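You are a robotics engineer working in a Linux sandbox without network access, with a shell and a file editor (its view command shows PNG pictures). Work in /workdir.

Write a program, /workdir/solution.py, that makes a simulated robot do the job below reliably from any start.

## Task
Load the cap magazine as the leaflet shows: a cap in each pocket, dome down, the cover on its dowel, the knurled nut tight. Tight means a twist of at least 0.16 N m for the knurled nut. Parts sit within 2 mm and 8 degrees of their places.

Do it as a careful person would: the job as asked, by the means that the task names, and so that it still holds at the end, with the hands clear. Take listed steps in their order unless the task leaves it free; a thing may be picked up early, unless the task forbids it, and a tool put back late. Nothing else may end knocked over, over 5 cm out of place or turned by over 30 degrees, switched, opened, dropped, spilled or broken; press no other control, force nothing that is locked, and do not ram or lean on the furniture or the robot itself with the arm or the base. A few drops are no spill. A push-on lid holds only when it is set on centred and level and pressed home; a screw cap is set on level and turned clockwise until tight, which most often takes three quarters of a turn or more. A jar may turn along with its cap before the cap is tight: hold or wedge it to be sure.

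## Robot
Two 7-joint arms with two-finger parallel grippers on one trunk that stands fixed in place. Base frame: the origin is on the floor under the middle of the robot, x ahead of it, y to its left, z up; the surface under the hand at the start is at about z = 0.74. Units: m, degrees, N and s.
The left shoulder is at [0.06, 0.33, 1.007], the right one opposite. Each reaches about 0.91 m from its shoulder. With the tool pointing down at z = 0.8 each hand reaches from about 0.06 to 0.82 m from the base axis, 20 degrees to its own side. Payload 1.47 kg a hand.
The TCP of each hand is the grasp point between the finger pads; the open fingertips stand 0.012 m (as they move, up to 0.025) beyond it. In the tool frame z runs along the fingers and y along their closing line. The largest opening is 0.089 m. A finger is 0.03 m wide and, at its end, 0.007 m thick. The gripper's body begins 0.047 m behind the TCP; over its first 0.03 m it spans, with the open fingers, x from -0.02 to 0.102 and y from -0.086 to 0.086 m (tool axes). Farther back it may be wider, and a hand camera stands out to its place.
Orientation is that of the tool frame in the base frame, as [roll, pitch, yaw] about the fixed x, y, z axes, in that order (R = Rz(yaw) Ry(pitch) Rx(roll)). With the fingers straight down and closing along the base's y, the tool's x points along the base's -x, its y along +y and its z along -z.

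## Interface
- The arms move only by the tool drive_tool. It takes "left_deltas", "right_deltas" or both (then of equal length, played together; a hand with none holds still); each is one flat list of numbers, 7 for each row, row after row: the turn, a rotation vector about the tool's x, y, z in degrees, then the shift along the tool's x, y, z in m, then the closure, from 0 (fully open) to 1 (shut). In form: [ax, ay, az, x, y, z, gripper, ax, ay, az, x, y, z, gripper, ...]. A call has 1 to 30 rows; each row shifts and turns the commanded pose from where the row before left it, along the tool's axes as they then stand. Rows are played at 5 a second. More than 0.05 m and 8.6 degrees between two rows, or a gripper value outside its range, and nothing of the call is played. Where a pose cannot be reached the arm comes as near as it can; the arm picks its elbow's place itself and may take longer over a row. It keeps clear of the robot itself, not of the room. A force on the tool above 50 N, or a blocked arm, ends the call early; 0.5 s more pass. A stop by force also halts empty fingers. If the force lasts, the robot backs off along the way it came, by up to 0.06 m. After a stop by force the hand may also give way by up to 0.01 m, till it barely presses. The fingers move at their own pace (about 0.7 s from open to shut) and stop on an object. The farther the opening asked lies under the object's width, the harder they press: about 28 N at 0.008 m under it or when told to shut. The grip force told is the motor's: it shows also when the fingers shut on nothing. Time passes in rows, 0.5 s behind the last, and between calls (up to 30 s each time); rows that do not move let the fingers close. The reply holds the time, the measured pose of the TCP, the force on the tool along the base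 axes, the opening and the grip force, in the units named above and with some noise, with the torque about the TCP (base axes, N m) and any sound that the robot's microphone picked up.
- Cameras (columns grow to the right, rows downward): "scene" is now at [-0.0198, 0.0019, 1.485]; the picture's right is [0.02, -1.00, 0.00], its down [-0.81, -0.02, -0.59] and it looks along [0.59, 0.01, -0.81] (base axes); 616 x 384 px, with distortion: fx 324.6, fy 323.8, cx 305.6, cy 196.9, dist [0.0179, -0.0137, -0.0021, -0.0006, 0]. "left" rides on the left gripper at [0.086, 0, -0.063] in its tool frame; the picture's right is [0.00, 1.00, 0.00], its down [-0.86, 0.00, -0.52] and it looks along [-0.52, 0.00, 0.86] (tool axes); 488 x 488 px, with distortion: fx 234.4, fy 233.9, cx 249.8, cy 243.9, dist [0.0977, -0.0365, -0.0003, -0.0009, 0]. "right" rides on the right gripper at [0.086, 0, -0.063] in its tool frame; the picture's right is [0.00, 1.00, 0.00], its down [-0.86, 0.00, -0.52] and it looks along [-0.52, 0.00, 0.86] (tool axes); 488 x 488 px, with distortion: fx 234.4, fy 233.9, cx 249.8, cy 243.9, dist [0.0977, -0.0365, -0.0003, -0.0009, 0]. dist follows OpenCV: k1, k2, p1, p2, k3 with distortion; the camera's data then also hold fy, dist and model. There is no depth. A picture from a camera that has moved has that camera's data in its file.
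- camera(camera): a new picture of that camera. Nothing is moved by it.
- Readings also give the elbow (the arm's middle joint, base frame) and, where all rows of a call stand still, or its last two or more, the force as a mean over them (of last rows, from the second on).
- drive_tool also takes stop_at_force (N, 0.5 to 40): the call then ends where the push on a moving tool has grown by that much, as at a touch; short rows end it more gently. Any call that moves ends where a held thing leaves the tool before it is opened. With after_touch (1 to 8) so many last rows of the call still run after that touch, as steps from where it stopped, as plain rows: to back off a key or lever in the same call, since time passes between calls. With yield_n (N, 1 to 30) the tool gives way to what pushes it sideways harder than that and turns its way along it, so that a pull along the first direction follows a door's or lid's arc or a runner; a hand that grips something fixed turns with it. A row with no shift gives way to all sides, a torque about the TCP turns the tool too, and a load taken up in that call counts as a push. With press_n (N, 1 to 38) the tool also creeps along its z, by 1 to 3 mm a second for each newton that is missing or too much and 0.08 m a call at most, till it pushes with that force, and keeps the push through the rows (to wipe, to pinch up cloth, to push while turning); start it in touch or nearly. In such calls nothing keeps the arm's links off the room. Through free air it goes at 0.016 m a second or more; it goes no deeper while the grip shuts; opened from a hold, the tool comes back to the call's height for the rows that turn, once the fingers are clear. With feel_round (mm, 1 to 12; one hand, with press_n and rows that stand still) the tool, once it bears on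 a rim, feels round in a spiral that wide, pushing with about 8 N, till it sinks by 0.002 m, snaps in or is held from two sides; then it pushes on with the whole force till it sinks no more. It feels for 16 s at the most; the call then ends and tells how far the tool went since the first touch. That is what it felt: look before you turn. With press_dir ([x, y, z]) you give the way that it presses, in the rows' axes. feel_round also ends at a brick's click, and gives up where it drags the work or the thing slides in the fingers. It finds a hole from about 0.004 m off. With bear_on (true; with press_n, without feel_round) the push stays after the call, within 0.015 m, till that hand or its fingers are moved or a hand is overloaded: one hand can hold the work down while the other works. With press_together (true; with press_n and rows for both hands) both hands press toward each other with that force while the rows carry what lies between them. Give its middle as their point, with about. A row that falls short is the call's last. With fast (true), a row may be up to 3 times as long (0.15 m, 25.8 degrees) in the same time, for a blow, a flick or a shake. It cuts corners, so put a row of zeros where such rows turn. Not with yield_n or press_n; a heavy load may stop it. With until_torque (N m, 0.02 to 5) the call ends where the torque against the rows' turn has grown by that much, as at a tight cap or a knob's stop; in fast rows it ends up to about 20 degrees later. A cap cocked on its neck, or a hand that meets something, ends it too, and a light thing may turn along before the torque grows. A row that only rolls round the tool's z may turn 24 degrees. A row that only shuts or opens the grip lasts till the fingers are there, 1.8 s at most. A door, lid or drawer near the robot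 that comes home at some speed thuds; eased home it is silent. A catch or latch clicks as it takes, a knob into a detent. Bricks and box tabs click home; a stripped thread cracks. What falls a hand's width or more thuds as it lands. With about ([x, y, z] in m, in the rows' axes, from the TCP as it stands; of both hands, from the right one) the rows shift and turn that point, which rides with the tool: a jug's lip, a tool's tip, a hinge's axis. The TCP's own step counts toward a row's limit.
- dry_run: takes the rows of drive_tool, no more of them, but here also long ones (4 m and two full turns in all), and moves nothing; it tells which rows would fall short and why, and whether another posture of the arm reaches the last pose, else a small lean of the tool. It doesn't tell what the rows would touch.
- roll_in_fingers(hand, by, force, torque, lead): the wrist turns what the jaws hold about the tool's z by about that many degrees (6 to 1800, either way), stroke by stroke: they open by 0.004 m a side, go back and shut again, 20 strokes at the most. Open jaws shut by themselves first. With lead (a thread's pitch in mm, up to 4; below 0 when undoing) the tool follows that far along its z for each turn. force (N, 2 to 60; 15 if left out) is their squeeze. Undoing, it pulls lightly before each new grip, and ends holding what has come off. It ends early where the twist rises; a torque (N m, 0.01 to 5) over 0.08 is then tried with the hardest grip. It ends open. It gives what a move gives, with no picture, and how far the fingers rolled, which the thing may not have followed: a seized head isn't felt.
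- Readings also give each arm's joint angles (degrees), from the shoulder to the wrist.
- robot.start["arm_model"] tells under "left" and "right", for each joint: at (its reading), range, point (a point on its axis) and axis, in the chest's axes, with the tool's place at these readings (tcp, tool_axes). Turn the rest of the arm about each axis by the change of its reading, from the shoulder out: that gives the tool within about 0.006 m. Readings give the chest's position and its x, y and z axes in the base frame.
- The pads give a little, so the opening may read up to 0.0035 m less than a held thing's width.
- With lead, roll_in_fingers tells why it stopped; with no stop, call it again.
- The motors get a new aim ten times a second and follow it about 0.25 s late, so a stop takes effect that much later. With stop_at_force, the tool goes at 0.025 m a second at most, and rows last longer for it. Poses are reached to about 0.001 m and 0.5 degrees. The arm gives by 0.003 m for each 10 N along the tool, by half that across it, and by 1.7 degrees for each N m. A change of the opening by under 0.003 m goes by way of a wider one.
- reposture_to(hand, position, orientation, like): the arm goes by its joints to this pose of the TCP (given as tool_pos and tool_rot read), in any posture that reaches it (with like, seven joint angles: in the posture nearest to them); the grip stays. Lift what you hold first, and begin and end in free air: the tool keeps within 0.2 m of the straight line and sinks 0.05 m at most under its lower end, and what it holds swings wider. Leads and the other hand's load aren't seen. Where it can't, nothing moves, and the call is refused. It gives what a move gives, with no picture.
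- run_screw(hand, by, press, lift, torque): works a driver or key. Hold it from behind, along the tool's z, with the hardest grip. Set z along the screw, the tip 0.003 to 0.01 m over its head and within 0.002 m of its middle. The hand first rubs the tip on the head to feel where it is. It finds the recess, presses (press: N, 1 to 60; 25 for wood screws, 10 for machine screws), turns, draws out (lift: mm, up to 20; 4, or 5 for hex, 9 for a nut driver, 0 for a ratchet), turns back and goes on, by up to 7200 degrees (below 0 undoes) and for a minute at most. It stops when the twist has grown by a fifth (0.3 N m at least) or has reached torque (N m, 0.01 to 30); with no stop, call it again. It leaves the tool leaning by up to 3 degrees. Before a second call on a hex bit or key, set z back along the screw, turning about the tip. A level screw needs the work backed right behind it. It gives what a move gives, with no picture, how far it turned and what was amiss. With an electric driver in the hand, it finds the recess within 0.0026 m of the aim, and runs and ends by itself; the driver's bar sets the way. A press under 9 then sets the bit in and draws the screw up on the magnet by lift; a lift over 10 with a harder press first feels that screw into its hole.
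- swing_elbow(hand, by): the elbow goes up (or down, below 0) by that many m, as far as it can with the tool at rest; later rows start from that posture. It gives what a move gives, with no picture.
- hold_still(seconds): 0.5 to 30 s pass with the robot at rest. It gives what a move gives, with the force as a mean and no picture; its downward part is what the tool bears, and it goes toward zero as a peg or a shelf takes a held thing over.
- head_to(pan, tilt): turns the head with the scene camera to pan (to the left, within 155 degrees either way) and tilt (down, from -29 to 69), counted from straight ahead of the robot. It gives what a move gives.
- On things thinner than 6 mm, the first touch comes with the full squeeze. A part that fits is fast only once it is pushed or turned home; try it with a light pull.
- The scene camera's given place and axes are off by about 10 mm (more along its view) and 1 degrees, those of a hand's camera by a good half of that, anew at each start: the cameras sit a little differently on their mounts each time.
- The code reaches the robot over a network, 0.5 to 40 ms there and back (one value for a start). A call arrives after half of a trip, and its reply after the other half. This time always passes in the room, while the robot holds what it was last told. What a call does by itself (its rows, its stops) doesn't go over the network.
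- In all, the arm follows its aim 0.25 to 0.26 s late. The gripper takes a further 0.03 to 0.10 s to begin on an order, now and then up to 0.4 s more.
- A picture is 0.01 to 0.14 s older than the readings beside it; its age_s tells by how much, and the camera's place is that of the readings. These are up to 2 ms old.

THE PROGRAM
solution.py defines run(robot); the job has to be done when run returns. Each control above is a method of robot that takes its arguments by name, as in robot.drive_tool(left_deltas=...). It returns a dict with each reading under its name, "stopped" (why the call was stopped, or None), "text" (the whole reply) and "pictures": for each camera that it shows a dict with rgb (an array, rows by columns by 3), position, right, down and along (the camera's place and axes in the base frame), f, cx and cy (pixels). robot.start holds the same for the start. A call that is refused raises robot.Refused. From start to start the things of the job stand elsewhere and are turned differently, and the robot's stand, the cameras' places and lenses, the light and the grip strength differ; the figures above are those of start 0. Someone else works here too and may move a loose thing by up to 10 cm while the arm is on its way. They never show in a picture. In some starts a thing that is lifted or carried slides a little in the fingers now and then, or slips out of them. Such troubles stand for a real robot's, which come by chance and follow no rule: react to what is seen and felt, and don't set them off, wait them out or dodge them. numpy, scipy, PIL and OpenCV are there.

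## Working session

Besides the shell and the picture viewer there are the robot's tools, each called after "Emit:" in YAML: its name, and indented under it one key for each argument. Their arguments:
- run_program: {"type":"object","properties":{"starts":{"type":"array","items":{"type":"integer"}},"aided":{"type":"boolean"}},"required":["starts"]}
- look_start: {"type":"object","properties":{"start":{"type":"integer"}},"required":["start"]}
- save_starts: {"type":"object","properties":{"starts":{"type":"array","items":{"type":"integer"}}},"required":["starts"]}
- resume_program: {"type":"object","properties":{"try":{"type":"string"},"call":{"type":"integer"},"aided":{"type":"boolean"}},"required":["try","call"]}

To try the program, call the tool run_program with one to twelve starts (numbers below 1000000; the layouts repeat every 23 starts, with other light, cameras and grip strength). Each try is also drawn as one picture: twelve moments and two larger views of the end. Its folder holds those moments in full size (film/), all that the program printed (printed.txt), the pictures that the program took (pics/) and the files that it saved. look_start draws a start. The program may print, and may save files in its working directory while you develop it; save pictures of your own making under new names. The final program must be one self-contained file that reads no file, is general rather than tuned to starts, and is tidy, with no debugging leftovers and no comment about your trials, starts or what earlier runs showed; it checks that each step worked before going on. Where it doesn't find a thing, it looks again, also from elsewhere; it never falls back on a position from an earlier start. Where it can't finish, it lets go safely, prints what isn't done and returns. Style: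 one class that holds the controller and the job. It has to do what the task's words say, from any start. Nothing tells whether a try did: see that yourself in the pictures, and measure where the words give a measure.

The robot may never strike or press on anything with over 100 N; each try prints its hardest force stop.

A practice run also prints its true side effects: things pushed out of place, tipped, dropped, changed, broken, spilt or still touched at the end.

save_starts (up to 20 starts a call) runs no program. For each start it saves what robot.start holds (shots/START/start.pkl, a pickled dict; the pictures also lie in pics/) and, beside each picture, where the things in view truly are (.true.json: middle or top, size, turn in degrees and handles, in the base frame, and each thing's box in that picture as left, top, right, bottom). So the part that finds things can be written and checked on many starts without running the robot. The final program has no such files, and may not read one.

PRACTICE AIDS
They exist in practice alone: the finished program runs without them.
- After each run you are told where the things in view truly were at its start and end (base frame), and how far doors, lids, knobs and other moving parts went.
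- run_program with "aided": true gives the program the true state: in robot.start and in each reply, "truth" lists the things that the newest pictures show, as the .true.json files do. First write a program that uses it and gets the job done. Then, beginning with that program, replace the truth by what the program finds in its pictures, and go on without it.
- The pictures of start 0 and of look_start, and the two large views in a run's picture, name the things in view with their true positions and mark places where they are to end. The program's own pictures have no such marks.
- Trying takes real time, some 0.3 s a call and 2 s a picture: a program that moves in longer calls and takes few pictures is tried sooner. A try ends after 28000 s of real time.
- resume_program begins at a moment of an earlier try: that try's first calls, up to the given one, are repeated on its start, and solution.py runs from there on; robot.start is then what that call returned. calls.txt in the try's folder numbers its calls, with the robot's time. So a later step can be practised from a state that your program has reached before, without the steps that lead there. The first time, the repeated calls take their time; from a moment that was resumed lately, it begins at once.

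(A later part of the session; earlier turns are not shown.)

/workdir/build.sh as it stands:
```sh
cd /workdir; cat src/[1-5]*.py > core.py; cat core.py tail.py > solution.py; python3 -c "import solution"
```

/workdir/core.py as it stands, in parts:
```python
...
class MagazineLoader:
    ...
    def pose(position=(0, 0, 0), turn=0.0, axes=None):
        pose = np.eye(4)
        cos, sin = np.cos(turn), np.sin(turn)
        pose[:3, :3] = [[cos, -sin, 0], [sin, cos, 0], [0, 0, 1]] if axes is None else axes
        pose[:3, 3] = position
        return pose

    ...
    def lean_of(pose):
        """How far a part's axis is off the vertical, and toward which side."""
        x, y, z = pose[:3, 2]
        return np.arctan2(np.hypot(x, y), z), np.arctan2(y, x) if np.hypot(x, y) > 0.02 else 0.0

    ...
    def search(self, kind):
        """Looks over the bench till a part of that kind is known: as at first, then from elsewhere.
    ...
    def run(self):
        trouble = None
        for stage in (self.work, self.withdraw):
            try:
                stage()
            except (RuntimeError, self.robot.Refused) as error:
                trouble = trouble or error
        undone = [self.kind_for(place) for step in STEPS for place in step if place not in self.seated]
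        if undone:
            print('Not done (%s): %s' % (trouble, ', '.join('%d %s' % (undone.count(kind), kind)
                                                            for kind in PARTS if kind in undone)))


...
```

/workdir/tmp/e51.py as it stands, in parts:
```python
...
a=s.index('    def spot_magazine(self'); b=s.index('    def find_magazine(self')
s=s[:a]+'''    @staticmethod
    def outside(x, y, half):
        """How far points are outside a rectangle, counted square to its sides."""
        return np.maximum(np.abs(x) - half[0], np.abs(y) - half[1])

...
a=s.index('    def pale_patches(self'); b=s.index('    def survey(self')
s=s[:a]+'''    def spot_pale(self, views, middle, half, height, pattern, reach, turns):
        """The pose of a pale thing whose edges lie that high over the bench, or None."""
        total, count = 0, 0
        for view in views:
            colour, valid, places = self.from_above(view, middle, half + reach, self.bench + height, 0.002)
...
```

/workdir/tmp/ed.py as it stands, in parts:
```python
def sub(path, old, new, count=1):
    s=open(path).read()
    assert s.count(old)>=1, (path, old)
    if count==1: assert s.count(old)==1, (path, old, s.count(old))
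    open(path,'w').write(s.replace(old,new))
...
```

```bash
cd /workdir && cat src/4_plan.py; cat tmp/ed.py; cat tmp/v1.py; cat tmp/dev.py
```

```text
    # ------------------------------------------------------------------ planning grips

    def pinch(self, thing, heading, tilt, end_tilt, floors, offset):
        """Finds where a part lies best between the fingers, at least offset off their middle, if they
        must stay above one floor as they grip it, and above another, counted from its lowest point,
        once the tool has gone over to end_tilt. Gives None where they would not get hold of it.
        span: the room that it takes between them before they square it; width: afterwards."""
        part, axes = PARTS[thing.kind], self.attitude(heading, tilt)
        axis = thing.pose[:3, 2] @ axes
        endwise = abs(axis[1]) > ENDWISE
        level, width = (part.band[1] / 2, part.band[1]) if endwise else (np.mean(part.band), part.width)
        middle = self.carry(thing.pose, [0, 0, level])
        outline = (self.outline(thing) - middle) @ axes
        depth = -(outline @ [np.sin(end_tilt), 0, -np.cos(end_tilt)]).min()
        aside, inside = np.mgrid[-0.022:0.0221:0.0005, -0.012:0.016:0.00025]
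        along = np.linspace(-0.5, 0.5, 9)[:, None, None] * np.ptp(part.band)
        overlap = np.minimum(0.5 * (FINGER_HALF - np.abs(aside + along * axis[0])), inside - along * axis[2])
        hold = np.clip(overlap, 0, 0.006).mean(0) * (aside * offset >= offset ** 2)
        for angle, room in ((tilt, middle[2] - floors[0]), (end_tilt, depth - floors[1])):
            hold *= FINGER_HALF * abs(np.sin(angle)) + aside * np.sin(angle) + inside * np.cos(angle) < room + 1e-5
        best = np.argmax(hold - 0.01 * np.abs(aside) - 0.001 * inside)
        if hold.flat[best] < 0.0006:
            return None
        low, high = (outline[:, 1].min(), outline[:, 1].max()) if part.round else (-width / 2, width / 2)
        return Record(heading=heading - self.lean_of(thing.pose)[1], tilt=tilt, end_tilt=end_tilt, level=level,
                      width=width, span=max(width, round(high - low, 3)), hold=hold.flat[best],
                      at=[aside.flat[best], -(low + high) / 2, self.tip_length(width) - inside.flat[best]])

    def grips(self, thing, leans, floor, cramped):
        """The grips from which a turn about the closing line leaves a part at one of the leans;
        for a cramped place also those that take it askew or with the edge of the fingers."""
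        lean, toward = self.lean_of(thing.pose)
        axis = thing.pose[:3, 2]
        floors = max(self.footing(thing), self.outline(thing)[:, 2].min()) + FINGER_GAP, floor
        for heading in toward + np.radians(np.arange(0, 360, 15)):
            ahead, across, upward = axis @ self.pose(turn=heading)[:3, :3]
            if 0.07 < abs(across) < 0.99 and not (cramped and PARTS[thing.kind].round):
                continue
            if abs(across) > ENDWISE:
                turns = [0.0] * (90 in leans)
            else:
                turns = self.wrap(np.arctan2(ahead, upward) - np.radians(leans))
            for turn, tilt, offset in product(turns, GRIP_TILTS, GRIP_OFFSETS if cramped else (0,)):
                if GRIP_TILTS[0] - 0.02 < tilt + turn < GRIP_TILTS[-1] + 0.02:
                    grip = self.pinch(thing, heading, tilt, tilt + turn, floors, offset)
                    if grip:
                        yield grip

    def grip_pose(self, thing, grip):
        axes = self.attitude(self.lean_of(thing.pose)[1] + grip.heading, grip.tilt)
        return self.pose(self.carry(thing.pose, [0, 0, grip.level]) - axes @ grip.at, axes=axes)

    def gripped(self, thing, grip, tool):
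        """A part's pose in the tool frame, once the fingers have centred and squared it."""
        in_tool = np.linalg.inv(tool) @ thing.pose
        axis = in_tool[:3, 2] * ([0, 1, 0] if abs(in_tool[1, 2]) > ENDWISE else [1, 0, 1])
        in_tool = self.aligned(in_tool, axis / np.linalg.norm(axis), grip.level)
        return self.shifted(in_tool, [0, -self.carry(in_tool, [0, 0, grip.level])[1], 0])

    def effort(self, hand, tool, opening, blocks, slack=0.0):
        """How awkward a pose is, with the way down to it from above; infinite if it cannot be had."""
        spare, bend, turn = self.posture(hand, tool)
        spare = min(spare, self.posture(hand, self.raised(tool, 0.05))[0])
        if spare < 0.012 or bend < np.radians(16) or abs(turn) > np.radians(160):
            return np.inf
        points = self.carry(tool, self.gripper_points(opening))
        room = self.clearance(blocks, points) + slack
        if room < 0.0008 or points[:, 2].min() < self.bench + 0.0005 \
                or np.abs(points[:, 1] - self.magazine[1, 3]).max() > 0.7:
            return np.inf
        return 0.006 / room + 0.03 / min(spare, 0.1) + 0.15 * turn ** 2

    def leads_on(self, thing, pose, blocks):
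        """Whether a part left at that pose stands upright, or is easy to grip for the next quarter turn."""
        if pose[2, 2] > 0.7:
            return True
        left = Record(number=thing.number, kind=thing.kind, pose=pose)
        grips = self.grips(left, (0,) if pose[2, 2] > -0.7 else (90, -90), FINGER_GAP, False)
        return any(self.effort(hand, self.grip_pose(left, grip), grip.span + 0.012, blocks) < 1.5
                   for grip, hand in product(grips, HANDS))

    def plan(self, thing, goals, leans, floor, cramped):
        """The easiest hand, grip and goal that take a part straight to one of the goals. Each time
        that there was none, the fingers may go a little nearer to what is in the way."""
        slack = 0.001 * min(3, sum(hand is None for hand, _ in thing.failures))
        blocks, options = self.obstacles(thing), []
        for grip, hand in product(self.grips(thing, leans, floor, cramped), HANDS):
            tool = self.grip_pose(thing, grip)
            cost, play = min((self.effort(hand, tool, grip.span + play, blocks, slack) + extra, play)
                             for play, extra in ((0.012, 0), (0.005, 4)))
            cost += 3 * abs(grip.tilt) + 0.001 / grip.hold + 600 * (grip.span - grip.width)
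            cost += 0.4 * (hand in self.parked)
            cost += 3 * sum(other == hand and np.abs(failed - tool)[:3, :3].max() < 0.3
                            for other, failed in thing.failures)
            options.append(Record(cost=cost, hand=hand, grip=grip, play=play, slack=slack, tool=tool))
        best, least, tried = None, np.inf, set()
        for option in sorted(options, key=lambda option: option.cost):
            hand, grip = option.hand, option.grip
            style = hand, grip.tilt, round(grip.end_tilt, 1), grip.width
            if option.cost + 0.6 >= least:
                break
            if style in tried and PARTS[thing.kind].round:
                continue
            tried.add(style)
            in_tool = self.gripped(thing, grip, option.tool)
            for goal in goals(hand, grip, in_tool):
                tool = goal.pose @ np.linalg.inv(in_tool)
                cost = option.cost + goal.cost + self.effort(hand, tool, grip.width + goal.play, blocks)
                if cost < least and self.leads_on(thing, goal.pose, blocks):
                    best, least, option.goal = option, cost, goal
        return best

    def seat_goals(self, places, hand, grip, in_tool):
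        """The ways to put a held part into the magazine. entry: the height from which it is guided;
        press: how much lower it is driven; enough: the height under which it is in."""
        def headed(pose, heading):
            tool = pose @ np.linalg.inv(in_tool)
            return pose @ self.pose(turn=heading - self.angles_of(tool)[0])

        for place in places:
            seat = self.seat(place)
            goal = partial(Record, place=place, cost=0, play=0.0045)
            if place in ('rotor', 'cover'):
                for turn in (0, np.pi) if place == 'rotor' else (0,):
                    yield goal(pose=seat @ self.pose(turn=turn), entry=SPINDLE_TOP - SEAT_HEIGHTS[place],
                               press=0.001, enough=0.002)
            elif place == 'nut':
                for roll in np.radians([0, -45, 45]) if abs(grip.end_tilt) < 0.01 else ():
                    pose = self.raised(self.magazine, SPINDLE_TOP - 0.002)
                    yield goal(pose=headed(pose, self.bearing(hand, seat[:3, 3]) + roll), entry=0.002,
                               press=0.002, enough=0.001)
            else:
                lowest = self.carry(np.linalg.inv(in_tool), self.gripper_points(grip.width))[:, 2].min()
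                lift = max(0.0005, DISC_TOP + 0.002 - lowest)
                for across in np.radians([90, -90, 80, -80, 100, -100]):
                    heading = self.turn_of(seat) + POCKET_ANGLES[place] + across
                    yield goal(pose=headed(self.raised(seat, lift), heading), entry=DISC_TOP - lift,
                               press=0.0, enough=0.006 - lift)

    def free_spots(self, thing):
        """Places on open bench to set a part down and take it anew."""
        radius = np.hypot(*self.part_points(thing.kind)[:, :2].T).max() + 0.035
        spots = np.mgrid[0.36:0.7:0.04, -0.44:0.45:0.04, self.bench:1:1].reshape(3, -1).T
        spots = spots[self.beside(self.obstacles(thing), spots).min(0) > radius]
        home = min(HANDS, key=lambda hand: self.distance(hand, self.magazine[:3, 3]))
        spots = [spot for spot in spots if thing.kind == 'cap' or self.distance(home, spot) < 0.62]
        return sorted(spots, key=lambda spot: np.linalg.norm(spot - thing.pose[:3, 3]))

    def bench_goals(self, thing, spots, hand, grip, in_tool):
        """The ways to set a held part down at one of the spots."""
        spots = [spot for spot in spots if 0.36 < self.distance(hand, spot) < (0.58 if thing.kind == 'cap' else 0.65)]
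        for spot, roll in product(spots[:24], np.radians([0, -45, 45, -90, 90])):
            axes = self.attitude(self.bearing(hand, spot) + roll, grip.end_tilt) @ in_tool[:3, :3]
            pose = self.pose(spot - [0, 0, (self.part_points(thing.kind) @ axes[2]).min()], axes=axes)
            yield Record(place='bench', pose=pose, play=0.012, cost=3 * np.linalg.norm(spot - thing.pose[:3, 3]))

    def choose(self, places):
        """A part for the places and its next move: into the magazine, or else to the open bench,
        stood upright if that can be done, or else a quarter turn nearer to that. A part for which
        there is no move gets another look."""
        kind = self.kind_for(places[0])
        part = PARTS[kind]
        things = sorted(self.loose_of(kind), key=lambda thing: (
            len(thing.failures) // 2, self.middle_of(thing)[2] < self.bench + DISH_FLOOR, thing.pose[2, 2] < 0.99))
        for thing in things:
            aside = partial(self.bench_goals, thing, self.free_spots(thing))
            ends = ((0,), (90, -90), (180,)) if part.round else ((0,),)
            stages = [(partial(self.seat_goals, places), (0,), part.floor, False)]
            stages += [(aside, leans, FINGER_GAP if part.round else part.floor, cramped)
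                       for cramped, leans in product((False, True), ends)]
            plans = []
            for plan in filter(None, (self.plan(thing, *stage) for stage in stages)):
                plans.append((plan.cost + len(plans), plan))
                if plan.cost < 10:
                    break
            if plans:
                return thing, min(plans, key=lambda ranked: ranked[0])[1]
            thing.doubt = True
        return things[0], None

def sub(path, old, new, count=1):
    s=open(path).read()
    assert s.count(old)>=1, (path, old)
    if count==1: assert s.count(old)==1, (path, old, s.count(old))
    open(path,'w').write(s.replace(old,new))
H,S,P,L,J=['/workdir/src/%s.py'%n for n in ('1_head','2_see','3_parts','4_plan','5_job')]
T='/workdir/tail.py'
from dev import *
L=load(sys.argv[1]); idx=[int(a) for a in sys.argv[2:]]
ims=[]
for i in idx:
    im=L[i]['pic']['rgb'].copy(); cv2.putText(im,str(i)+' '+L[i]['stack'][-1],(5,20),0,0.6,(255,0,0),2); ims.append(cv2.resize(im,(488,488)))
sheet(ims,min(4,len(ims)),'/workdir/tmp/o.png',1)
import sys, pickle, types, os
sys.path.insert(0,'/workdir'); sys.path.insert(0,'/workdir/tmp')
import numpy as np, cv2, glob
import core
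from core import Record, PARTS
from vis import sheet
np.set_printoptions(suppress=True, precision=3, linewidth=200)
def load(run):
    d=f'/workdir/runs/{run}'
    if not os.path.exists(d): d=glob.glob(d+'*')[0]
    return [e for f in sorted(glob.glob(d+'/log*.pkl')) for e in pickle.load(open(f,'rb'))]
def runs(*pre):
    return [os.path.basename(d) for p in pre for d in sorted(glob.glob(f'/workdir/runs/{p}*')) if glob.glob(d+'/log*.pkl')]
class Fake:
    start={}
    def camera(s,camera): return {'pictures':{camera:s.pic}}
def restore(j,blob,cam):
    st=pickle.loads(blob)
    if 'things' in st:      # old layout
        m=st.pop('magazine'); j.magazine=m.get(cam,None) if m else None
        if j.magazine is None and m: j.magazine=m['right']
        things=st.pop('things'); held=st.pop('held'); filled=st.pop('filled'); rotor=st.pop('rotor'); cov=st.pop('covered')
        j.loose={}; j.seated={}
        for n,t in enumerate(things): j.loose[n+1]=Record(number=n+1,kind=t.kind,pose=t.pose,doubt=False,failures=[])
        j.numbered=50; j.stock_taken=bool(things)
        for k,p in enumerate(list(filled)+['rotor']*(rotor is not None)+['cover']*cov): j.seated[p]=Record(number=20+k,kind=j.kind_for(p),pose=j.seat(p),doubt=False,failures=[])
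        if st['leaflet'] is not None: st['leaflet'].pose[2,3]=j.bench
        for h,hd in held.items(): j.held=Record(hand=h,thing=Record(number=0,kind=hd.thing.kind,pose=hd.thing.pose),in_tool=hd.in_tool,grip=Record(level=np.mean(PARTS[hd.thing.kind].band),width=PARTS[hd.thing.kind].width))
    j.__dict__.update(st)
    if 'bias' in st: j.reading_offset={h:st['bias'][h]-st['arm_offset'][h] for h in st['bias']}
    if isinstance(j.leaflet,Record): j.leaflet=j.leaflet.pose
    if isinstance(j.tray,Record): j.tray=j.pose(j.carry(j.magazine,[-.0145,-.23,0]))
    for t in j.loose.values():
        if not hasattr(t,'exact'): t.exact=False
def at(L,i,state=None,cls=None):
    """job in the state at picture `state` (default i), and the view of picture i"""
    f=Fake(); j=(cls or core.MagazineLoader)(f); restore(j,L[i]['state'],L[i]['cam']); f.pic=L[i]['pic']
    v=j.look(L[i]['cam'])
    if state is not None: restore(j,L[state]['state'],L[i]['cam'])
    return j,v
def brief(thing):
    M=core.MagazineLoader
    lean, toward = M.lean_of(thing.pose); mid = M.carry(thing.pose, [0, 0, PARTS[thing.kind].middle])
    return '%s#%d(%.1f %.1f %.1f lean %.0f to %.0f turn %.0f%s)' % (thing.kind, thing.number, *mid * 1000, np.degrees(lean), np.degrees(toward), np.degrees(M.turn_of(thing.pose)), ' ?' * bool(getattr(thing,'doubt',0)))
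def overlay(j,v,items,k=3,box=None,pad=25,whole=False,size=None):
    im=cv2.resize(v.rgb,None,fx=k,fy=k,interpolation=cv2.INTER_CUBIC); allp=[]
    for kind,pose in items:
        p,n,_=j.edges_of(kind,v,pose,whole); uv=j.project(v,j.carry(pose,p)) if len(p) else np.zeros((0,2)); allp.append(j.project(v,j.carry(pose,j.part_points(kind))))
        for u in uv: cv2.circle(im,tuple(np.round((u+.5)*k-.5).astype(int)),1,(0,255,0),-1)
    if box is None:
        uv=np.vstack(allp); c=(uv.min(0)+uv.max(0))/2; h=np.ptp(uv,axis=0).max()/2+pad; box=np.clip([*(c-h),*(c+h)],0,488).astype(int)
    im=im[box[1]*k:box[3]*k,box[0]*k:box[2]*k]
    return cv2.resize(im,(size,size),interpolation=cv2.INTER_AREA) if size and im.size else im
```

```bash
cd /workdir/tmp && python3 v1.py 027_start52 87 88 89 90 91 95 96 97 && sed -n '398,436p' ../runs/027_start52/calls.txt | cut -c1-260
```

```text
398 577.4 s drive_tool
399 581.5 s drive_tool
400 581.5 s camera
401 582.5 s drive_tool
402 583.2 s drive_tool
403 583.9 s drive_tool
404 584.7 s drive_tool
405 585.4 s drive_tool
406 588.4 s drive_tool
407 605.5 s drive_tool
408 606.2 s drive_tool
409 608.0 s drive_tool
410 609.7 s drive_tool
411 609.7 s camera
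412 610.8 s drive_tool
413 613.8 s drive_tool
414 613.8 s camera
415 617.1 s drive_tool
416 617.1 s camera
417 622.2 s drive_tool
418 622.2 s camera
419 627.6 s drive_tool
420 627.6 s camera
421 632.4 s drive_tool
422 632.4 s camera
423 636.3 s drive_tool
424 636.3 s camera
425 637.5 s drive_tool
426 639.2 s drive_tool
427 639.2 s camera
428 640.2 s drive_tool
429 640.9 s drive_tool
430 641.6 s drive_tool
431 642.3 s drive_tool
432 643.4 s drive_tool
433 644.5 s drive_tool
434 646.4 s drive_tool
435 647.7 s drive_tool
436 649.8 s drive_tool
```

View /workdir/tmp/o.png

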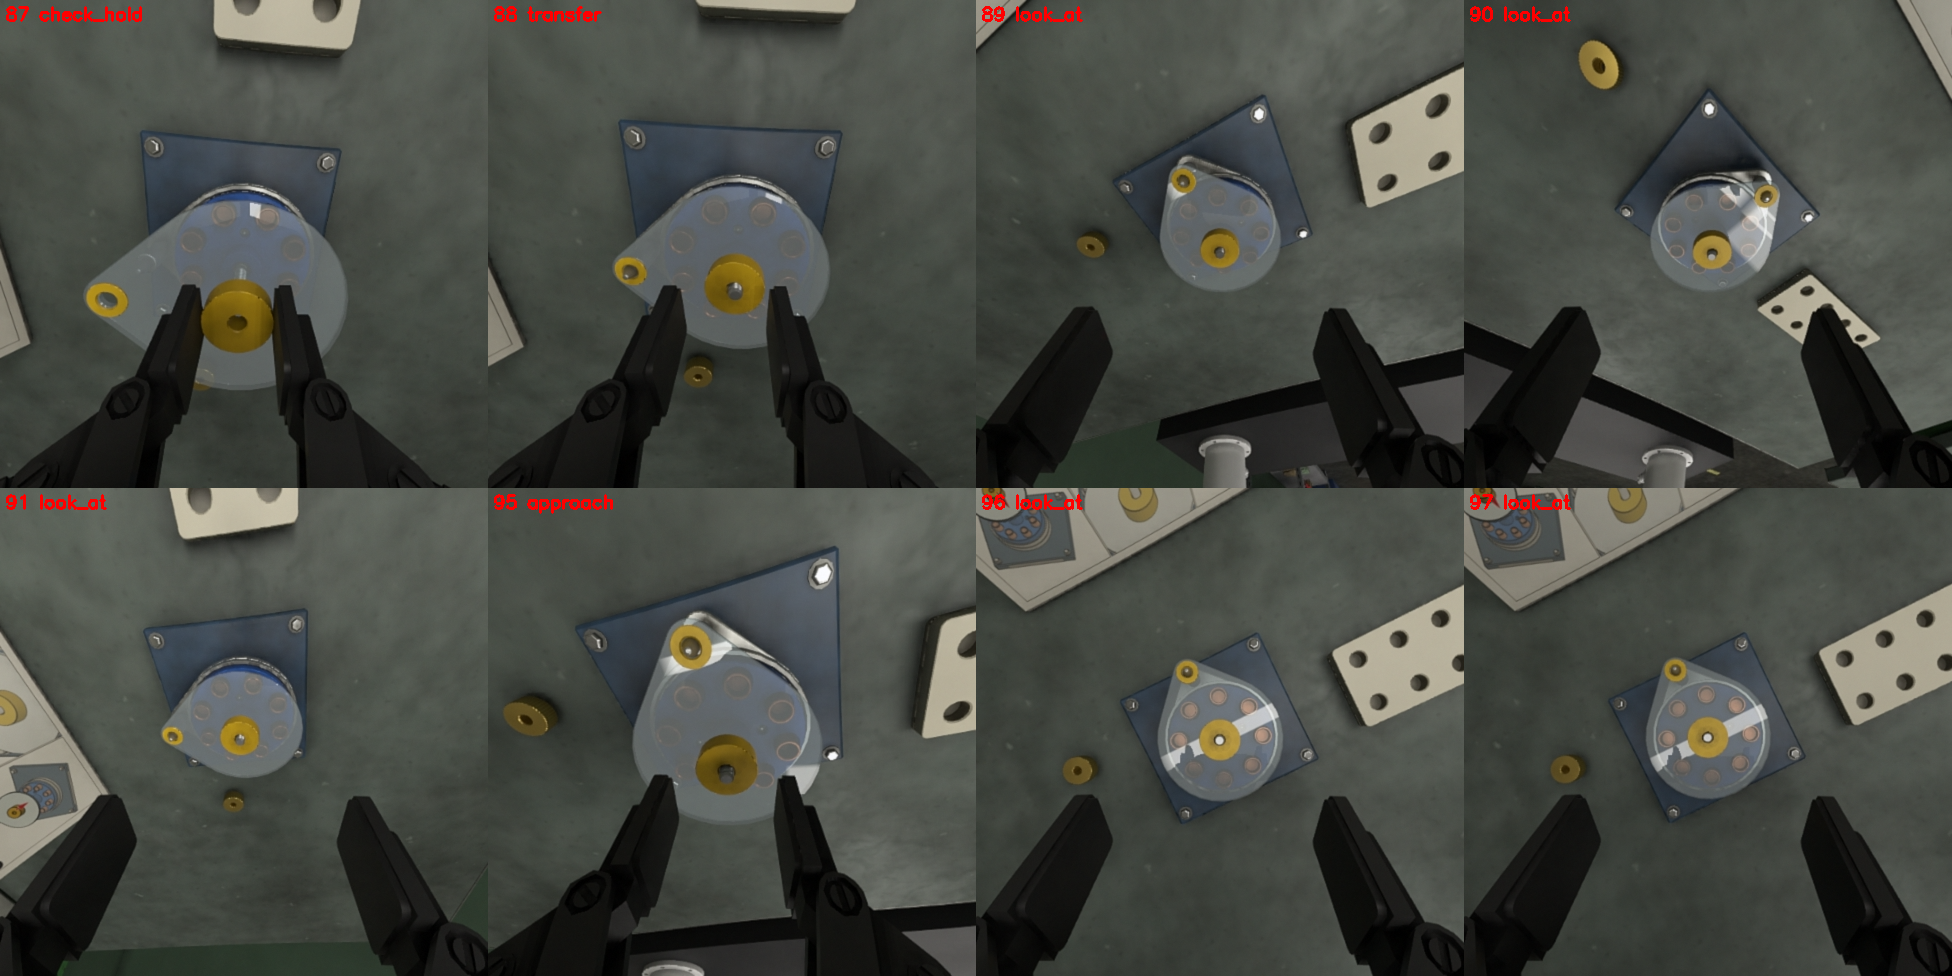

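```bash
cd /workdir && python3 - <<'E'
import sys; sys.path.insert(0,'tmp')
from ed import *
sub(J,"except (RuntimeError, self.robot.Refused) as error:","except (RuntimeError, ValueError, cv2.error, self.robot.Refused) as error:")
E
sh build.sh && cp core.py solution.py && python3 - <<'E'
import ast,re,collections
s=open('/workdir/solution.py').read()
t=ast.parse(s)
print('lines',s.count('\n'),'long',[i+1 for i,l in enumerate(s.split('\n')) if len(l)>120],'trailing',[i+1 for i,l in enumerate(s.split('\n')) if l!=l.rstrip()])
words=collections.Counter(re.findall(r'[A-Za-z_]\w*',s))
names=[n.name for n in ast.walk(t) if isinstance(n,ast.FunctionDef)]
names+=[x.id for n in t.body if isinstance(n,ast.Assign) for tg in n.targets for x in ast.walk(tg) if isinstance(x,ast.Name)]
names+=[a.asname or a.name for n in t.body if isinstance(n,(ast.Import,ast.ImportFrom)) for a in n.names]
print('once',[n for n in names if words[n]<2])
for f in ast.walk(t):
    if isinstance(f,ast.FunctionDef):
        st={x.id for x in ast.walk(f) if isinstance(x,ast.Name) and isinstance(x.ctx,ast.Store)}|{a.arg for a in f.args.args}
        ld={x.id for x in ast.walk(f) if isinstance(x,ast.Name) and isinstance(x.ctx,ast.Load)}
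        u=st-ld-{'_'}
        if u: print(f.name,u)
print([n.name for n in t.body if isinstance(n,(ast.ClassDef,ast.FunctionDef))])
print([l for l in s.split('\n') if re.search(r'open\(|truth|pickle|print\(|trial|debug|TODO',l)])
E
md5sum solution.py core.py
```

```text
lines 1514 long [] trailing []
once ['__init__']
grips {'lean'}
['MagazineLoader', 'run']
["            print('Not done (%s): %s' % (trouble, ', '.join('%d %s' % (undone.count(kind), kind)"]
a28362e8ebbdcf44eb733c1a8c2c5ebe  solution.py
a28362e8ebbdcf44eb733c1a8c2c5ebe  core.py
```

```bash
cd /workdir && python3 - <<'E'
import sys; sys.path.insert(0,'tmp')
from ed import *
sub(L,"        lean, toward = self.lean_of(thing.pose)\n        axis = thing.pose[:3, 2]\n","        toward, axis = self.lean_of(thing.pose)[1], thing.pose[:3, 2]\n")
E
sh build.sh && cp core.py solution.py && python3 -c "import solution" && md5sum solution.py
```

```text
10a237f948aea3c53480209e1637e770  solution.py
```

Emit:
run_program:
  starts: [57,58,59,60,61,62,63,64,65,66,67,68]
  aided: false

```text
start 57: the program ran to its end; ended at 707 s after 395 calls; force stops 0; side effects: none; picture: runs/028_start57/film.png
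truly, at the start (base frame, m): blue rotor middle [0.774, 0.253, 0.755], turned -129.0 degrees; clear cover middle [0.435, 0.245, 0.748], turned -135.0 degrees; domed copper cap middle [0.738, -0.075, 0.751], turned 14.0 degrees; domed copper cap middle [0.488, -0.187, 0.751], turned 159.0 degrees; domed copper cap middle [0.74, -0.236, 0.751], turned 147.0 degrees; domed copper cap middle [0.78, -0.241, 0.751], turned -161.0 degrees; domed copper cap middle [0.787, -0.141, 0.751], turned 88.0 degrees; domed copper cap middle [0.698, 0.091, 0.751], turned 36.0 degrees; domed copper cap middle [0.611, -0.161, 0.751], turned -89.0 degrees; domed copper cap middle [0.497, -0.066, 0.751], turned -103.0 degrees; knurled nut middle [0.64, 0.091, 0.749], turned 117.0 degrees
truly, at the end (base frame, m): blue rotor middle [0.625, -0.05, 0.789], turned -90.0 degrees; clear cover middle [0.636, -0.05, 0.812], turned -90.0 degrees; domed copper cap middle [0.661, -0.035, 0.785], turned 137.0 degrees; domed copper cap middle [0.61, -0.014, 0.785], turned 177.0 degrees; domed copper cap middle [0.589, -0.065, 0.785], turned 48.0 degrees; domed copper cap middle [0.661, -0.065, 0.785], turned -84.0 degrees; domed copper cap middle [0.64, -0.086, 0.785], turned 98.0 degrees; domed copper cap middle [0.64, -0.014, 0.786], turned 15.0 degrees; domed copper cap middle [0.61, -0.086, 0.785], turned -147.0 degrees; knurled nut middle [0.625, -0.05, 0.829], turned 101.0 degrees

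start 58: the program ran to its end; ended at 625 s after 345 calls; force stops 0; side effects: none; picture: runs/028_start58/film.png
truly, at the start (base frame, m): blue rotor middle [0.486, 0.277, 0.755], turned -20.0 degrees; clear cover middle [0.662, 0.313, 0.748], turned -176.0 degrees; domed copper cap middle [0.727, -0.235, 0.751], turned -34.0 degrees; domed copper cap middle [0.476, 0.116, 0.751], turned 178.0 degrees; domed copper cap middle [0.52, -0.143, 0.751], turned -140.0 degrees; domed copper cap middle [0.764, -0.118, 0.751], turned 165.0 degrees; domed copper cap middle [0.655, -0.256, 0.751], turned -76.0 degrees; domed copper cap middle [0.728, 0.214, 0.751], turned -153.0 degrees; domed copper cap middle [0.694, -0.09, 0.751], turned -117.0 degrees; domed copper cap middle [0.536, -0.041, 0.751], turned 121.0 degrees; knurled nut middle [0.768, 0.06, 0.749], turned 29.0 degrees
truly, at the end (base frame, m): blue rotor middle [0.625, 0.1, 0.789], turned -89.0 degrees; clear cover middle [0.635, 0.1, 0.812], turned -90.0 degrees; domed copper cap middle [0.661, 0.115, 0.785], turned 149.0 degrees; domed copper cap middle [0.61, 0.136, 0.785], turned -94.0 degrees; domed copper cap middle [0.64, 0.064, 0.785], turned -177.0 degrees; domed copper cap middle [0.589, 0.085, 0.785], turned 27.0 degrees; domed copper cap middle [0.64, 0.136, 0.785], turned 142.0 degrees; domed copper cap middle [0.661, 0.085, 0.786], turned -77.0 degrees; domed copper cap middle [0.61, 0.064, 0.785], turned 114.0 degrees; knurled nut middle [0.625, 0.1, 0.829], turned -32.0 degrees

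start 59: the program ran to its end; ended at 720 s after 393 calls; force stops 0; side effects: none; picture: runs/028_start59/film.png
truly, at the start (base frame, m): blue rotor middle [0.605, 0.319, 0.755], turned 78.0 degrees; clear cover middle [0.773, 0.387, 0.748], turned -10.0 degrees; domed copper cap middle [0.673, -0.156, 0.751], turned 58.0 degrees; domed copper cap middle [0.704, -0.024, 0.751], turned -6.0 degrees; domed copper cap middle [0.724, -0.148, 0.751], turned -106.0 degrees; domed copper cap middle [0.512, -0.037, 0.751], turned 52.0 degrees; domed copper cap middle [0.7, -0.109, 0.751], turned 86.0 degrees; domed copper cap middle [0.543, 0.209, 0.751], turned -32.0 degrees; domed copper cap middle [0.467, 0.139, 0.751], turned -150.0 degrees; domed copper cap middle [0.745, 0.047, 0.751], turned 47.0 degrees; knurled nut middle [0.737, 0.212, 0.749], turned -155.0 degrees
truly, at the end (base frame, m): blue rotor middle [0.625, 0.1, 0.789], turned 90.0 degrees; clear cover middle [0.636, 0.1, 0.812], turned -90.0 degrees; domed copper cap middle [0.661, 0.085, 0.786], turned -101.0 degrees; domed copper cap middle [0.589, 0.085, 0.785], turned -17.0 degrees; domed copper cap middle [0.61, 0.136, 0.785], turned -33.0 degrees; domed copper cap middle [0.661, 0.115, 0.786], turned 77.0 degrees; domed copper cap middle [0.64, 0.064, 0.785], turned 37.0 degrees; domed copper cap middle [0.61, 0.064, 0.785], turned -143.0 degrees; domed copper cap middle [0.64, 0.136, 0.785], turned 39.0 degrees; knurled nut middle [0.625, 0.1, 0.829], turned 152.0 degrees

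start 60: the program ran to its end; ended at 574 s after 321 calls; force stops 0; side effects: none; picture: runs/028_start60/film.png
truly, at the start (base frame, m): blue rotor middle [0.602, 0.09, 0.755], turned -118.0 degrees; clear cover middle [0.656, 0.381, 0.748], turned 140.0 degrees; domed copper cap middle [0.66, -0.316, 0.751], turned 9.0 degrees; domed copper cap middle [0.454, -0.016, 0.751], turned -171.0 degrees; domed copper cap middle [0.768, -0.218, 0.751], turned 149.0 degrees; domed copper cap middle [0.733, -0.122, 0.751], turned 131.0 degrees; domed copper cap middle [0.673, -0.209, 0.751], turned -10.0 degrees; domed copper cap middle [0.378, -0.194, 0.751], turned 104.0 degrees; domed copper cap middle [0.751, -0.065, 0.751], turned 151.0 degrees; domed copper cap middle [0.742, -0.416, 0.751], turned 178.0 degrees; knurled nut middle [0.446, -0.162, 0.749], turned -142.0 degrees
truly, at the end (base frame, m): blue rotor middle [0.575, -0.1, 0.789], turned -90.0 degrees; clear cover middle [0.585, -0.099, 0.812], turned -90.0 degrees; domed copper cap middle [0.56, -0.064, 0.785], turned 43.0 degrees; domed copper cap middle [0.539, -0.085, 0.786], turned -162.0 degrees; domed copper cap middle [0.611, -0.085, 0.785], turned -115.0 degrees; domed copper cap middle [0.59, -0.136, 0.785], turned 136.0 degrees; domed copper cap middle [0.611, -0.115, 0.785], turned 103.0 degrees; domed copper cap middle [0.56, -0.136, 0.785], turned 63.0 degrees; domed copper cap middle [0.59, -0.064, 0.786], turned 124.0 degrees; domed copper cap middle [0.539, -0.115, 0.786], turned -80.0 degrees; knurled nut middle [0.575, -0.1, 0.829], turned 167.0 degrees

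start 61: the program ran to its end; ended at 617 s after 331 calls; force stops 0; side effects: none; picture: runs/028_start61/film.png
truly, at the start (base frame, m): blue rotor middle [0.626, 0.198, 0.755], turned 107.0 degrees; clear cover middle [0.627, 0.447, 0.748], turned -69.0 degrees; domed copper cap middle [0.53, -0.083, 0.751], turned -85.0 degrees; domed copper cap middle [0.436, -0.1, 0.751], turned -150.0 degrees; domed copper cap middle [0.721, -0.25, 0.751], turned 165.0 degrees; domed copper cap middle [0.426, -0.23, 0.751], turned 105.0 degrees; domed copper cap middle [0.367, -0.118, 0.751], turned 148.0 degrees; domed copper cap middle [0.467, -0.138, 0.751], turned 80.0 degrees; domed copper cap middle [0.508, 0.072, 0.751], turned -36.0 degrees; domed copper cap middle [0.775, -0.092, 0.751], turned -154.0 degrees; knurled nut middle [0.817, 0.022, 0.749], turned 21.0 degrees
truly, at the end (base frame, m): blue rotor middle [0.625, 0.0, 0.789], turned 90.0 degrees; clear cover middle [0.635, 0.0, 0.812], turned -90.0 degrees; domed copper cap middle [0.661, 0.015, 0.786], turned -141.0 degrees; domed copper cap middle [0.61, 0.036, 0.786], turned -93.0 degrees; domed copper cap middle [0.661, -0.015, 0.786], turned -138.0 degrees; domed copper cap middle [0.609, -0.036, 0.786], turned 78.0 degrees; domed copper cap middle [0.589, 0.015, 0.786], turned 103.0 degrees; domed copper cap middle [0.589, -0.015, 0.786], turned 72.0 degrees; domed copper cap middle [0.64, 0.036, 0.786], turned -32.0 degrees; domed copper cap middle [0.64, -0.036, 0.785], turned -143.0 degrees; knurled nut middle [0.625, 0.0, 0.829], turned 32.0 degrees

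start 62: the program ran to its end; ended at 578 s after 324 calls; force stops 0; side effects: none; picture: runs/028_start62/film.png
truly, at the start (base frame, m): blue rotor middle [0.391, 0.371, 0.755], turned -173.0 degrees; clear cover middle [0.644, 0.491, 0.748], turned -155.0 degrees; domed copper cap middle [0.425, 0.225, 0.751], turned -74.0 degrees; domed copper cap middle [0.744, -0.259, 0.751], turned 120.0 degrees; domed copper cap middle [0.727, 0.076, 0.751], turned 141.0 degrees; domed copper cap middle [0.451, -0.217, 0.751], turned -38.0 degrees; domed copper cap middle [0.643, -0.131, 0.751], turned -179.0 degrees; domed copper cap middle [0.748, 0.02, 0.751], turned -170.0 degrees; domed copper cap middle [0.748, -0.316, 0.751], turned 94.0 degrees; domed copper cap middle [0.632, -0.311, 0.751], turned -112.0 degrees; knurled nut middle [0.598, 0.308, 0.749], turned 57.0 degrees
truly, at the end (base frame, m): blue rotor middle [0.575, 0.05, 0.789], turned 90.0 degrees; clear cover middle [0.585, 0.05, 0.812], turned -90.0 degrees; domed copper cap middle [0.611, 0.065, 0.785], turned -116.0 degrees; domed copper cap middle [0.56, 0.014, 0.785], turned 138.0 degrees; domed copper cap middle [0.59, 0.086, 0.785], turned 145.0 degrees; domed copper cap middle [0.611, 0.035, 0.786], turned -121.0 degrees; domed copper cap middle [0.59, 0.014, 0.785], turned -124.0 degrees; domed copper cap middle [0.56, 0.086, 0.785], turned 126.0 degrees; domed copper cap middle [0.539, 0.035, 0.785], turned -11.0 degrees; knurled nut middle [0.575, 0.05, 0.829], turned 28.0 degrees

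start 63: the program ran to its end; ended at 642 s after 368 calls; force stops 0; side effects: none; picture: runs/028_start63/film.png
truly, at the start (base frame, m): blue rotor middle [0.53, 0.3, 0.755], turned -50.0 degrees; clear cover middle [0.501, 0.478, 0.748], turned -52.0 degrees; domed copper cap middle [0.7, 0.094, 0.751], turned -138.0 degrees; domed copper cap middle [0.417, -0.004, 0.751], turned -44.0 degrees; domed copper cap middle [0.443, -0.215, 0.751], turned 117.0 degrees; domed copper cap middle [0.344, -0.042, 0.751], turned 110.0 degrees; domed copper cap middle [0.673, -0.089, 0.751], turned 34.0 degrees; domed copper cap middle [0.707, -0.2, 0.751], turned -156.0 degrees; domed copper cap middle [0.695, -0.021, 0.751], turned 115.0 degrees; domed copper cap middle [0.659, -0.168, 0.751], turned 152.0 degrees; knurled nut middle [0.752, 0.032, 0.749], turned -125.0 degrees
truly, at the end (base frame, m): blue rotor middle [0.575, 0.05, 0.789], turned -90.0 degrees; clear cover middle [0.585, 0.05, 0.812], turned -91.0 degrees; domed copper cap middle [0.59, 0.086, 0.785], turned -147.0 degrees; domed copper cap middle [0.56, 0.014, 0.785], turned -101.0 degrees; domed copper cap middle [0.539, 0.035, 0.785], turned -152.0 degrees; domed copper cap middle [0.56, 0.086, 0.786], turned 102.0 degrees; domed copper cap middle [0.611, 0.035, 0.785], turned 75.0 degrees; domed copper cap middle [0.611, 0.065, 0.785], turned -55.0 degrees; domed copper cap middle [0.59, 0.014, 0.786], turned 146.0 degrees; domed copper cap middle [0.539, 0.065, 0.785], turned -168.0 degrees; knurled nut middle [0.575, 0.05, 0.829], turned -157.0 degrees

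start 64: the program ran to its end; ended at 591 s after 341 calls; force stops 0; side effects: none; picture: runs/028_start64/film.png
truly, at the start (base frame, m): blue rotor middle [0.409, 0.009, 0.755], turned 129.0 degrees; clear cover middle [0.541, 0.448, 0.748], turned 40.0 degrees; domed copper cap middle [0.397, -0.193, 0.751], turned 157.0 degrees; domed copper cap middle [0.675, 0.063, 0.751], turned 133.0 degrees; domed copper cap middle [0.4, -0.091, 0.751], turned -2.0 degrees; domed copper cap middle [0.695, -0.23, 0.751], turned -162.0 degrees; domed copper cap middle [0.567, 0.241, 0.751], turned 145.0 degrees; domed copper cap middle [0.625, 0.202, 0.751], turned 49.0 degrees; domed copper cap middle [0.546, -0.051, 0.751], turned 74.0 degrees; domed copper cap middle [0.671, -0.161, 0.751], turned -4.0 degrees; knurled nut middle [0.518, 0.257, 0.749], turned 169.0 degrees
truly, at the end (base frame, m): blue rotor middle [0.575, 0.05, 0.789], turned 90.0 degrees; clear cover middle [0.585, 0.05, 0.812], turned -90.0 degrees; domed copper cap middle [0.56, 0.014, 0.785], turned 126.0 degrees; domed copper cap middle [0.59, 0.014, 0.786], turned 147.0 degrees; domed copper cap middle [0.539, 0.035, 0.785], turned 69.0 degrees; domed copper cap middle [0.611, 0.065, 0.786], turned 103.0 degrees; domed copper cap middle [0.59, 0.086, 0.785], turned 45.0 degrees; domed copper cap middle [0.56, 0.086, 0.785], turned 11.0 degrees; domed copper cap middle [0.611, 0.035, 0.786], turned 102.0 degrees; knurled nut middle [0.575, 0.05, 0.829], turned 155.0 degrees

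start 65: the program ran to its end; ended at 562 s after 302 calls; force stops 0; side effects: none; picture: runs/028_start65/film.png
truly, at the start (base frame, m): blue rotor middle [0.518, 0.235, 0.755], turned -165.0 degrees; clear cover middle [0.52, 0.426, 0.748], turned -109.0 degrees; domed copper cap middle [0.74, 0.04, 0.751], turned -75.0 degrees; domed copper cap middle [0.64, -0.092, 0.751], turned 177.0 degrees; domed copper cap middle [0.465, -0.108, 0.751], turned 79.0 degrees; domed copper cap middle [0.538, -0.06, 0.751], turned 52.0 degrees; domed copper cap middle [0.443, 0.033, 0.751], turned -21.0 degrees; domed copper cap middle [0.396, 0.062, 0.751], turned -96.0 degrees; domed copper cap middle [0.634, -0.143, 0.751], turned 58.0 degrees; domed copper cap middle [0.732, -0.101, 0.751], turned -49.0 degrees; knurled nut middle [0.692, -0.008, 0.749], turned -115.0 degrees
truly, at the end (base frame, m): blue rotor middle [0.575, 0.05, 0.789], turned 90.0 degrees; clear cover middle [0.585, 0.05, 0.812], turned -90.0 degrees; domed copper cap middle [0.59, 0.086, 0.785], turned -68.0 degrees; domed copper cap middle [0.611, 0.035, 0.786], turned -136.0 degrees; domed copper cap middle [0.539, 0.036, 0.785], turned 148.0 degrees; domed copper cap middle [0.539, 0.065, 0.786], turned 17.0 degrees; domed copper cap middle [0.56, 0.014, 0.785], turned -92.0 degrees; domed copper cap middle [0.56, 0.086, 0.786], turned -105.0 degrees; domed copper cap middle [0.611, 0.065, 0.786], turned 169.0 degrees; domed copper cap middle [0.59, 0.014, 0.785], turned -34.0 degrees; knurled nut middle [0.575, 0.05, 0.829], turned -78.0 degrees

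start 66: the program ran to its end; ended at 745 s after 422 calls; force stops 0; side effects: none; picture: runs/028_start66/film.png
truly, at the start (base frame, m): blue rotor middle [0.638, 0.138, 0.755], turned 86.0 degrees; clear cover middle [0.635, 0.328, 0.748], turned 61.0 degrees; domed copper cap middle [0.366, -0.204, 0.751], turned -73.0 degrees; domed copper cap middle [0.638, -0.165, 0.751], turned 98.0 degrees; domed copper cap middle [0.707, -0.206, 0.751], turned 130.0 degrees; domed copper cap middle [0.444, -0.03, 0.751], turned 108.0 degrees; domed copper cap middle [0.77, -0.05, 0.751], turned 169.0 degrees; domed copper cap middle [0.628, -0.398, 0.751], turned 110.0 degrees; domed copper cap middle [0.469, -0.078, 0.751], turned 18.0 degrees; domed copper cap middle [0.369, -0.084, 0.751], turned 41.0 degrees; knurled nut middle [0.724, -0.05, 0.749], turned -83.0 degrees
truly, at the end (base frame, m): blue rotor middle [0.575, -0.05, 0.789], turned 89.0 degrees; clear cover middle [0.585, -0.05, 0.812], turned -91.0 degrees; domed copper cap middle [0.539, -0.035, 0.786], turned -32.0 degrees; domed copper cap middle [0.611, -0.065, 0.785], turned 158.0 degrees; domed copper cap middle [0.59, -0.086, 0.786], turned 125.0 degrees; domed copper cap middle [0.539, -0.064, 0.786], turned -11.0 degrees; domed copper cap middle [0.59, -0.014, 0.786], turned 124.0 degrees; domed copper cap middle [0.56, -0.086, 0.786], turned 124.0 degrees; domed copper cap middle [0.611, -0.035, 0.786], turned 39.0 degrees; domed copper cap middle [0.56, -0.014, 0.785], turned 19.0 degrees; knurled nut middle [0.575, -0.05, 0.829], turned -83.0 degrees

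start 67: the program ran to its end; ended at 704 s after 387 calls; force stops 0; side effects: none; picture: runs/028_start67/film.png
truly, at the start (base frame, m): blue rotor middle [0.482, 0.192, 0.755], turned -75.0 degrees; clear cover middle [0.693, 0.358, 0.748], turned -53.0 degrees; domed copper cap middle [0.696, -0.325, 0.751], turned -117.0 degrees; domed copper cap middle [0.44, -0.223, 0.751], turned -2.0 degrees; domed copper cap middle [0.58, -0.489, 0.751], turned 154.0 degrees; domed copper cap middle [0.758, -0.305, 0.751], turned -120.0 degrees; domed copper cap middle [0.453, 0.096, 0.751], turned -175.0 degrees; domed copper cap middle [0.754, -0.427, 0.751], turned 136.0 degrees; domed copper cap middle [0.7, -0.217, 0.751], turned -110.0 degrees; domed copper cap middle [0.614, -0.211, 0.751], turned -49.0 degrees; knurled nut middle [0.453, -0.1, 0.749], turned -9.0 degrees
truly, at the end (base frame, m): blue rotor middle [0.575, -0.1, 0.789], turned -90.0 degrees; clear cover middle [0.585, -0.1, 0.812], turned -90.0 degrees; domed copper cap middle [0.59, -0.064, 0.785], turned -128.0 degrees; domed copper cap middle [0.539, -0.085, 0.786], turned 40.0 degrees; domed copper cap middle [0.56, -0.136, 0.785], turned 154.0 degrees; domed copper cap middle [0.59, -0.136, 0.786], turned 23.0 degrees; domed copper cap middle [0.56, -0.064, 0.785], turned 170.0 degrees; domed copper cap middle [0.539, -0.115, 0.785], turned 86.0 degrees; domed copper cap middle [0.611, -0.115, 0.785], turned -140.0 degrees; domed copper cap middle [0.611, -0.085, 0.785], turned 168.0 degrees; knurled nut middle [0.575, -0.1, 0.829], turned -19.0 degrees

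start 68: the program ran to its end; ended at 619 s after 358 calls; force stops 0; side effects: none; picture: runs/028_start68/film.png
truly, at the start (base frame, m): blue rotor middle [0.437, -0.033, 0.755], turned 165.0 degrees; clear cover middle [0.49, 0.325, 0.748], turned -93.0 degrees; domed copper cap middle [0.71, -0.128, 0.751], turned -169.0 degrees; domed copper cap middle [0.754, -0.191, 0.751], turned -137.0 degrees; domed copper cap middle [0.712, -0.001, 0.751], turned 5.0 degrees; domed copper cap middle [0.717, -0.333, 0.751], turned 73.0 degrees; domed copper cap middle [0.712, -0.253, 0.751], turned 148.0 degrees; domed copper cap middle [0.635, -0.169, 0.751], turned -71.0 degrees; domed copper cap middle [0.385, -0.28, 0.751], turned 150.0 degrees; domed copper cap middle [0.455, -0.386, 0.751], turned 78.0 degrees; knurled nut middle [0.761, -0.024, 0.749], turned -22.0 degrees
truly, at the end (base frame, m): blue rotor middle [0.575, -0.05, 0.789], turned 89.0 degrees; clear cover middle [0.585, -0.05, 0.812], turned -89.0 degrees; domed copper cap middle [0.611, -0.065, 0.786], turned -128.0 degrees; domed copper cap middle [0.59, -0.086, 0.786], turned -126.0 degrees; domed copper cap middle [0.59, -0.014, 0.785], turned -15.0 degrees; domed copper cap middle [0.56, -0.086, 0.785], turned 62.0 degrees; domed copper cap middle [0.611, -0.035, 0.786], turned -101.0 degrees; domed copper cap middle [0.56, -0.014, 0.785], turned -41.0 degrees; domed copper cap middle [0.539, -0.064, 0.785], turned -162.0 degrees; knurled nut middle [0.575, -0.05, 0.829], turned 162.0 degrees
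```

```bash
cd /workdir && ls runs/028_start57 && ls runs/028_start57/pics | head -8 && ls runs/028_start57/pics | wc -l && ls runs/028_start57/film && for d in runs/028_start*; do echo "$d printed: [$(cat $d/printed.txt | tr '\n' ' ' | cut -c1-300)] pics $(ls $d/pics/*.png | wc -l) rolls $(grep -c roll_in $d/calls.txt)"; done; tail -n 22 runs/028_start57/calls.txt; cat tmp/pk.py; cat $(ls runs/028_start57/pics/*.json | tail -n 1) | head -c 1200
```

```text
calls.txt
film
film.png
pics
printed.txt
solution.py
000_left.json
000_left.png
000_right.json
000_right.png
000_scene.json
000_scene.png
005_scene.json
005_scene.png
186
00_0s.png
01_20s.png
02_47s.png
03_89s.png
04_120s.png
05_154s.png
06_194s.png
07_242s.png
08_311s.png
09_429s.png
10_529s.png
11_707s.png
runs/028_start57 printed: [] pics 93 rolls 3
runs/028_start58 printed: [] pics 74 rolls 3
runs/028_start59 printed: [] pics 93 rolls 3
runs/028_start60 printed: [] pics 72 rolls 3
runs/028_start61 printed: [] pics 77 rolls 3
runs/028_start62 printed: [] pics 72 rolls 3
runs/028_start63 printed: [] pics 80 rolls 3
runs/028_start64 printed: [] pics 72 rolls 3
runs/028_start65 printed: [] pics 72 rolls 3
runs/028_start66 printed: [] pics 85 rolls 3
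runs/028_start67 printed: [] pics 94 rolls 3
runs/028_start68 printed: [] pics 74 rolls 3
374 529.3 s drive_tool
375 530.6 s drive_tool
376 531.4 s drive_tool
377 532.3 s drive_tool
378 534.1 s drive_tool
379 536.6 s drive_tool
380 536.7 s camera
381 537.6 s drive_tool
382 538.4 s drive_tool
383 539.1 s drive_tool
384 539.8 s drive_tool
385 540.6 s drive_tool
386 541.8 s drive_tool
387 602.4 s roll_in_fingers
388 661.9 s roll_in_fingers
389 694.0 s roll_in_fingers
390 694.9 s drive_tool
391 696.6 s drive_tool
392 699.5 s drive_tool
393 699.6 s camera
394 705.6 s drive_tool
395 706.7 s reposture_to
from dev import *
ims=[]
for run in runs(*sys.argv[1:]):
    L=load(run); idx=[i for i,e in enumerate(L) if 'check_pockets' in e['stack']]
    j,v=at(L,idx[-1]); c=j.project(v,j.carry(j.magazine,[0,0,.05]))[0].astype(int)
    a=v.rgb[max(c[1]-95,0):c[1]+95,max(c[0]-95,0):c[0]+95]; a=cv2.resize(a,(300,300),interpolation=cv2.INTER_CUBIC)
    cv2.putText(a,run[4:],(4,16),0,.55,(255,255,0),2); ims.append(a)
while len(ims)%4: ims.append(ims[0]*0)
cv2.imwrite('o.png',np.vstack([np.hstack(ims[k:k+4]) for k in range(0,len(ims),4)])[...,::-1])
{"position": [0.6949, -0.0998, 0.9488], "right": [-0.5844, -0.8114, 0.0031], "down": [-0.6946, 0.5022, 0.515], "along": [-0.4195, 0.2988, -0.8572], "f": 234.4, "cx": 249.8, "cy": 243.9, "fy": 233.9, "dist": [0.0977, -0.0365, -0.0003, -0.0009, 0], "model": "radial", "age_s": 0.118}
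```

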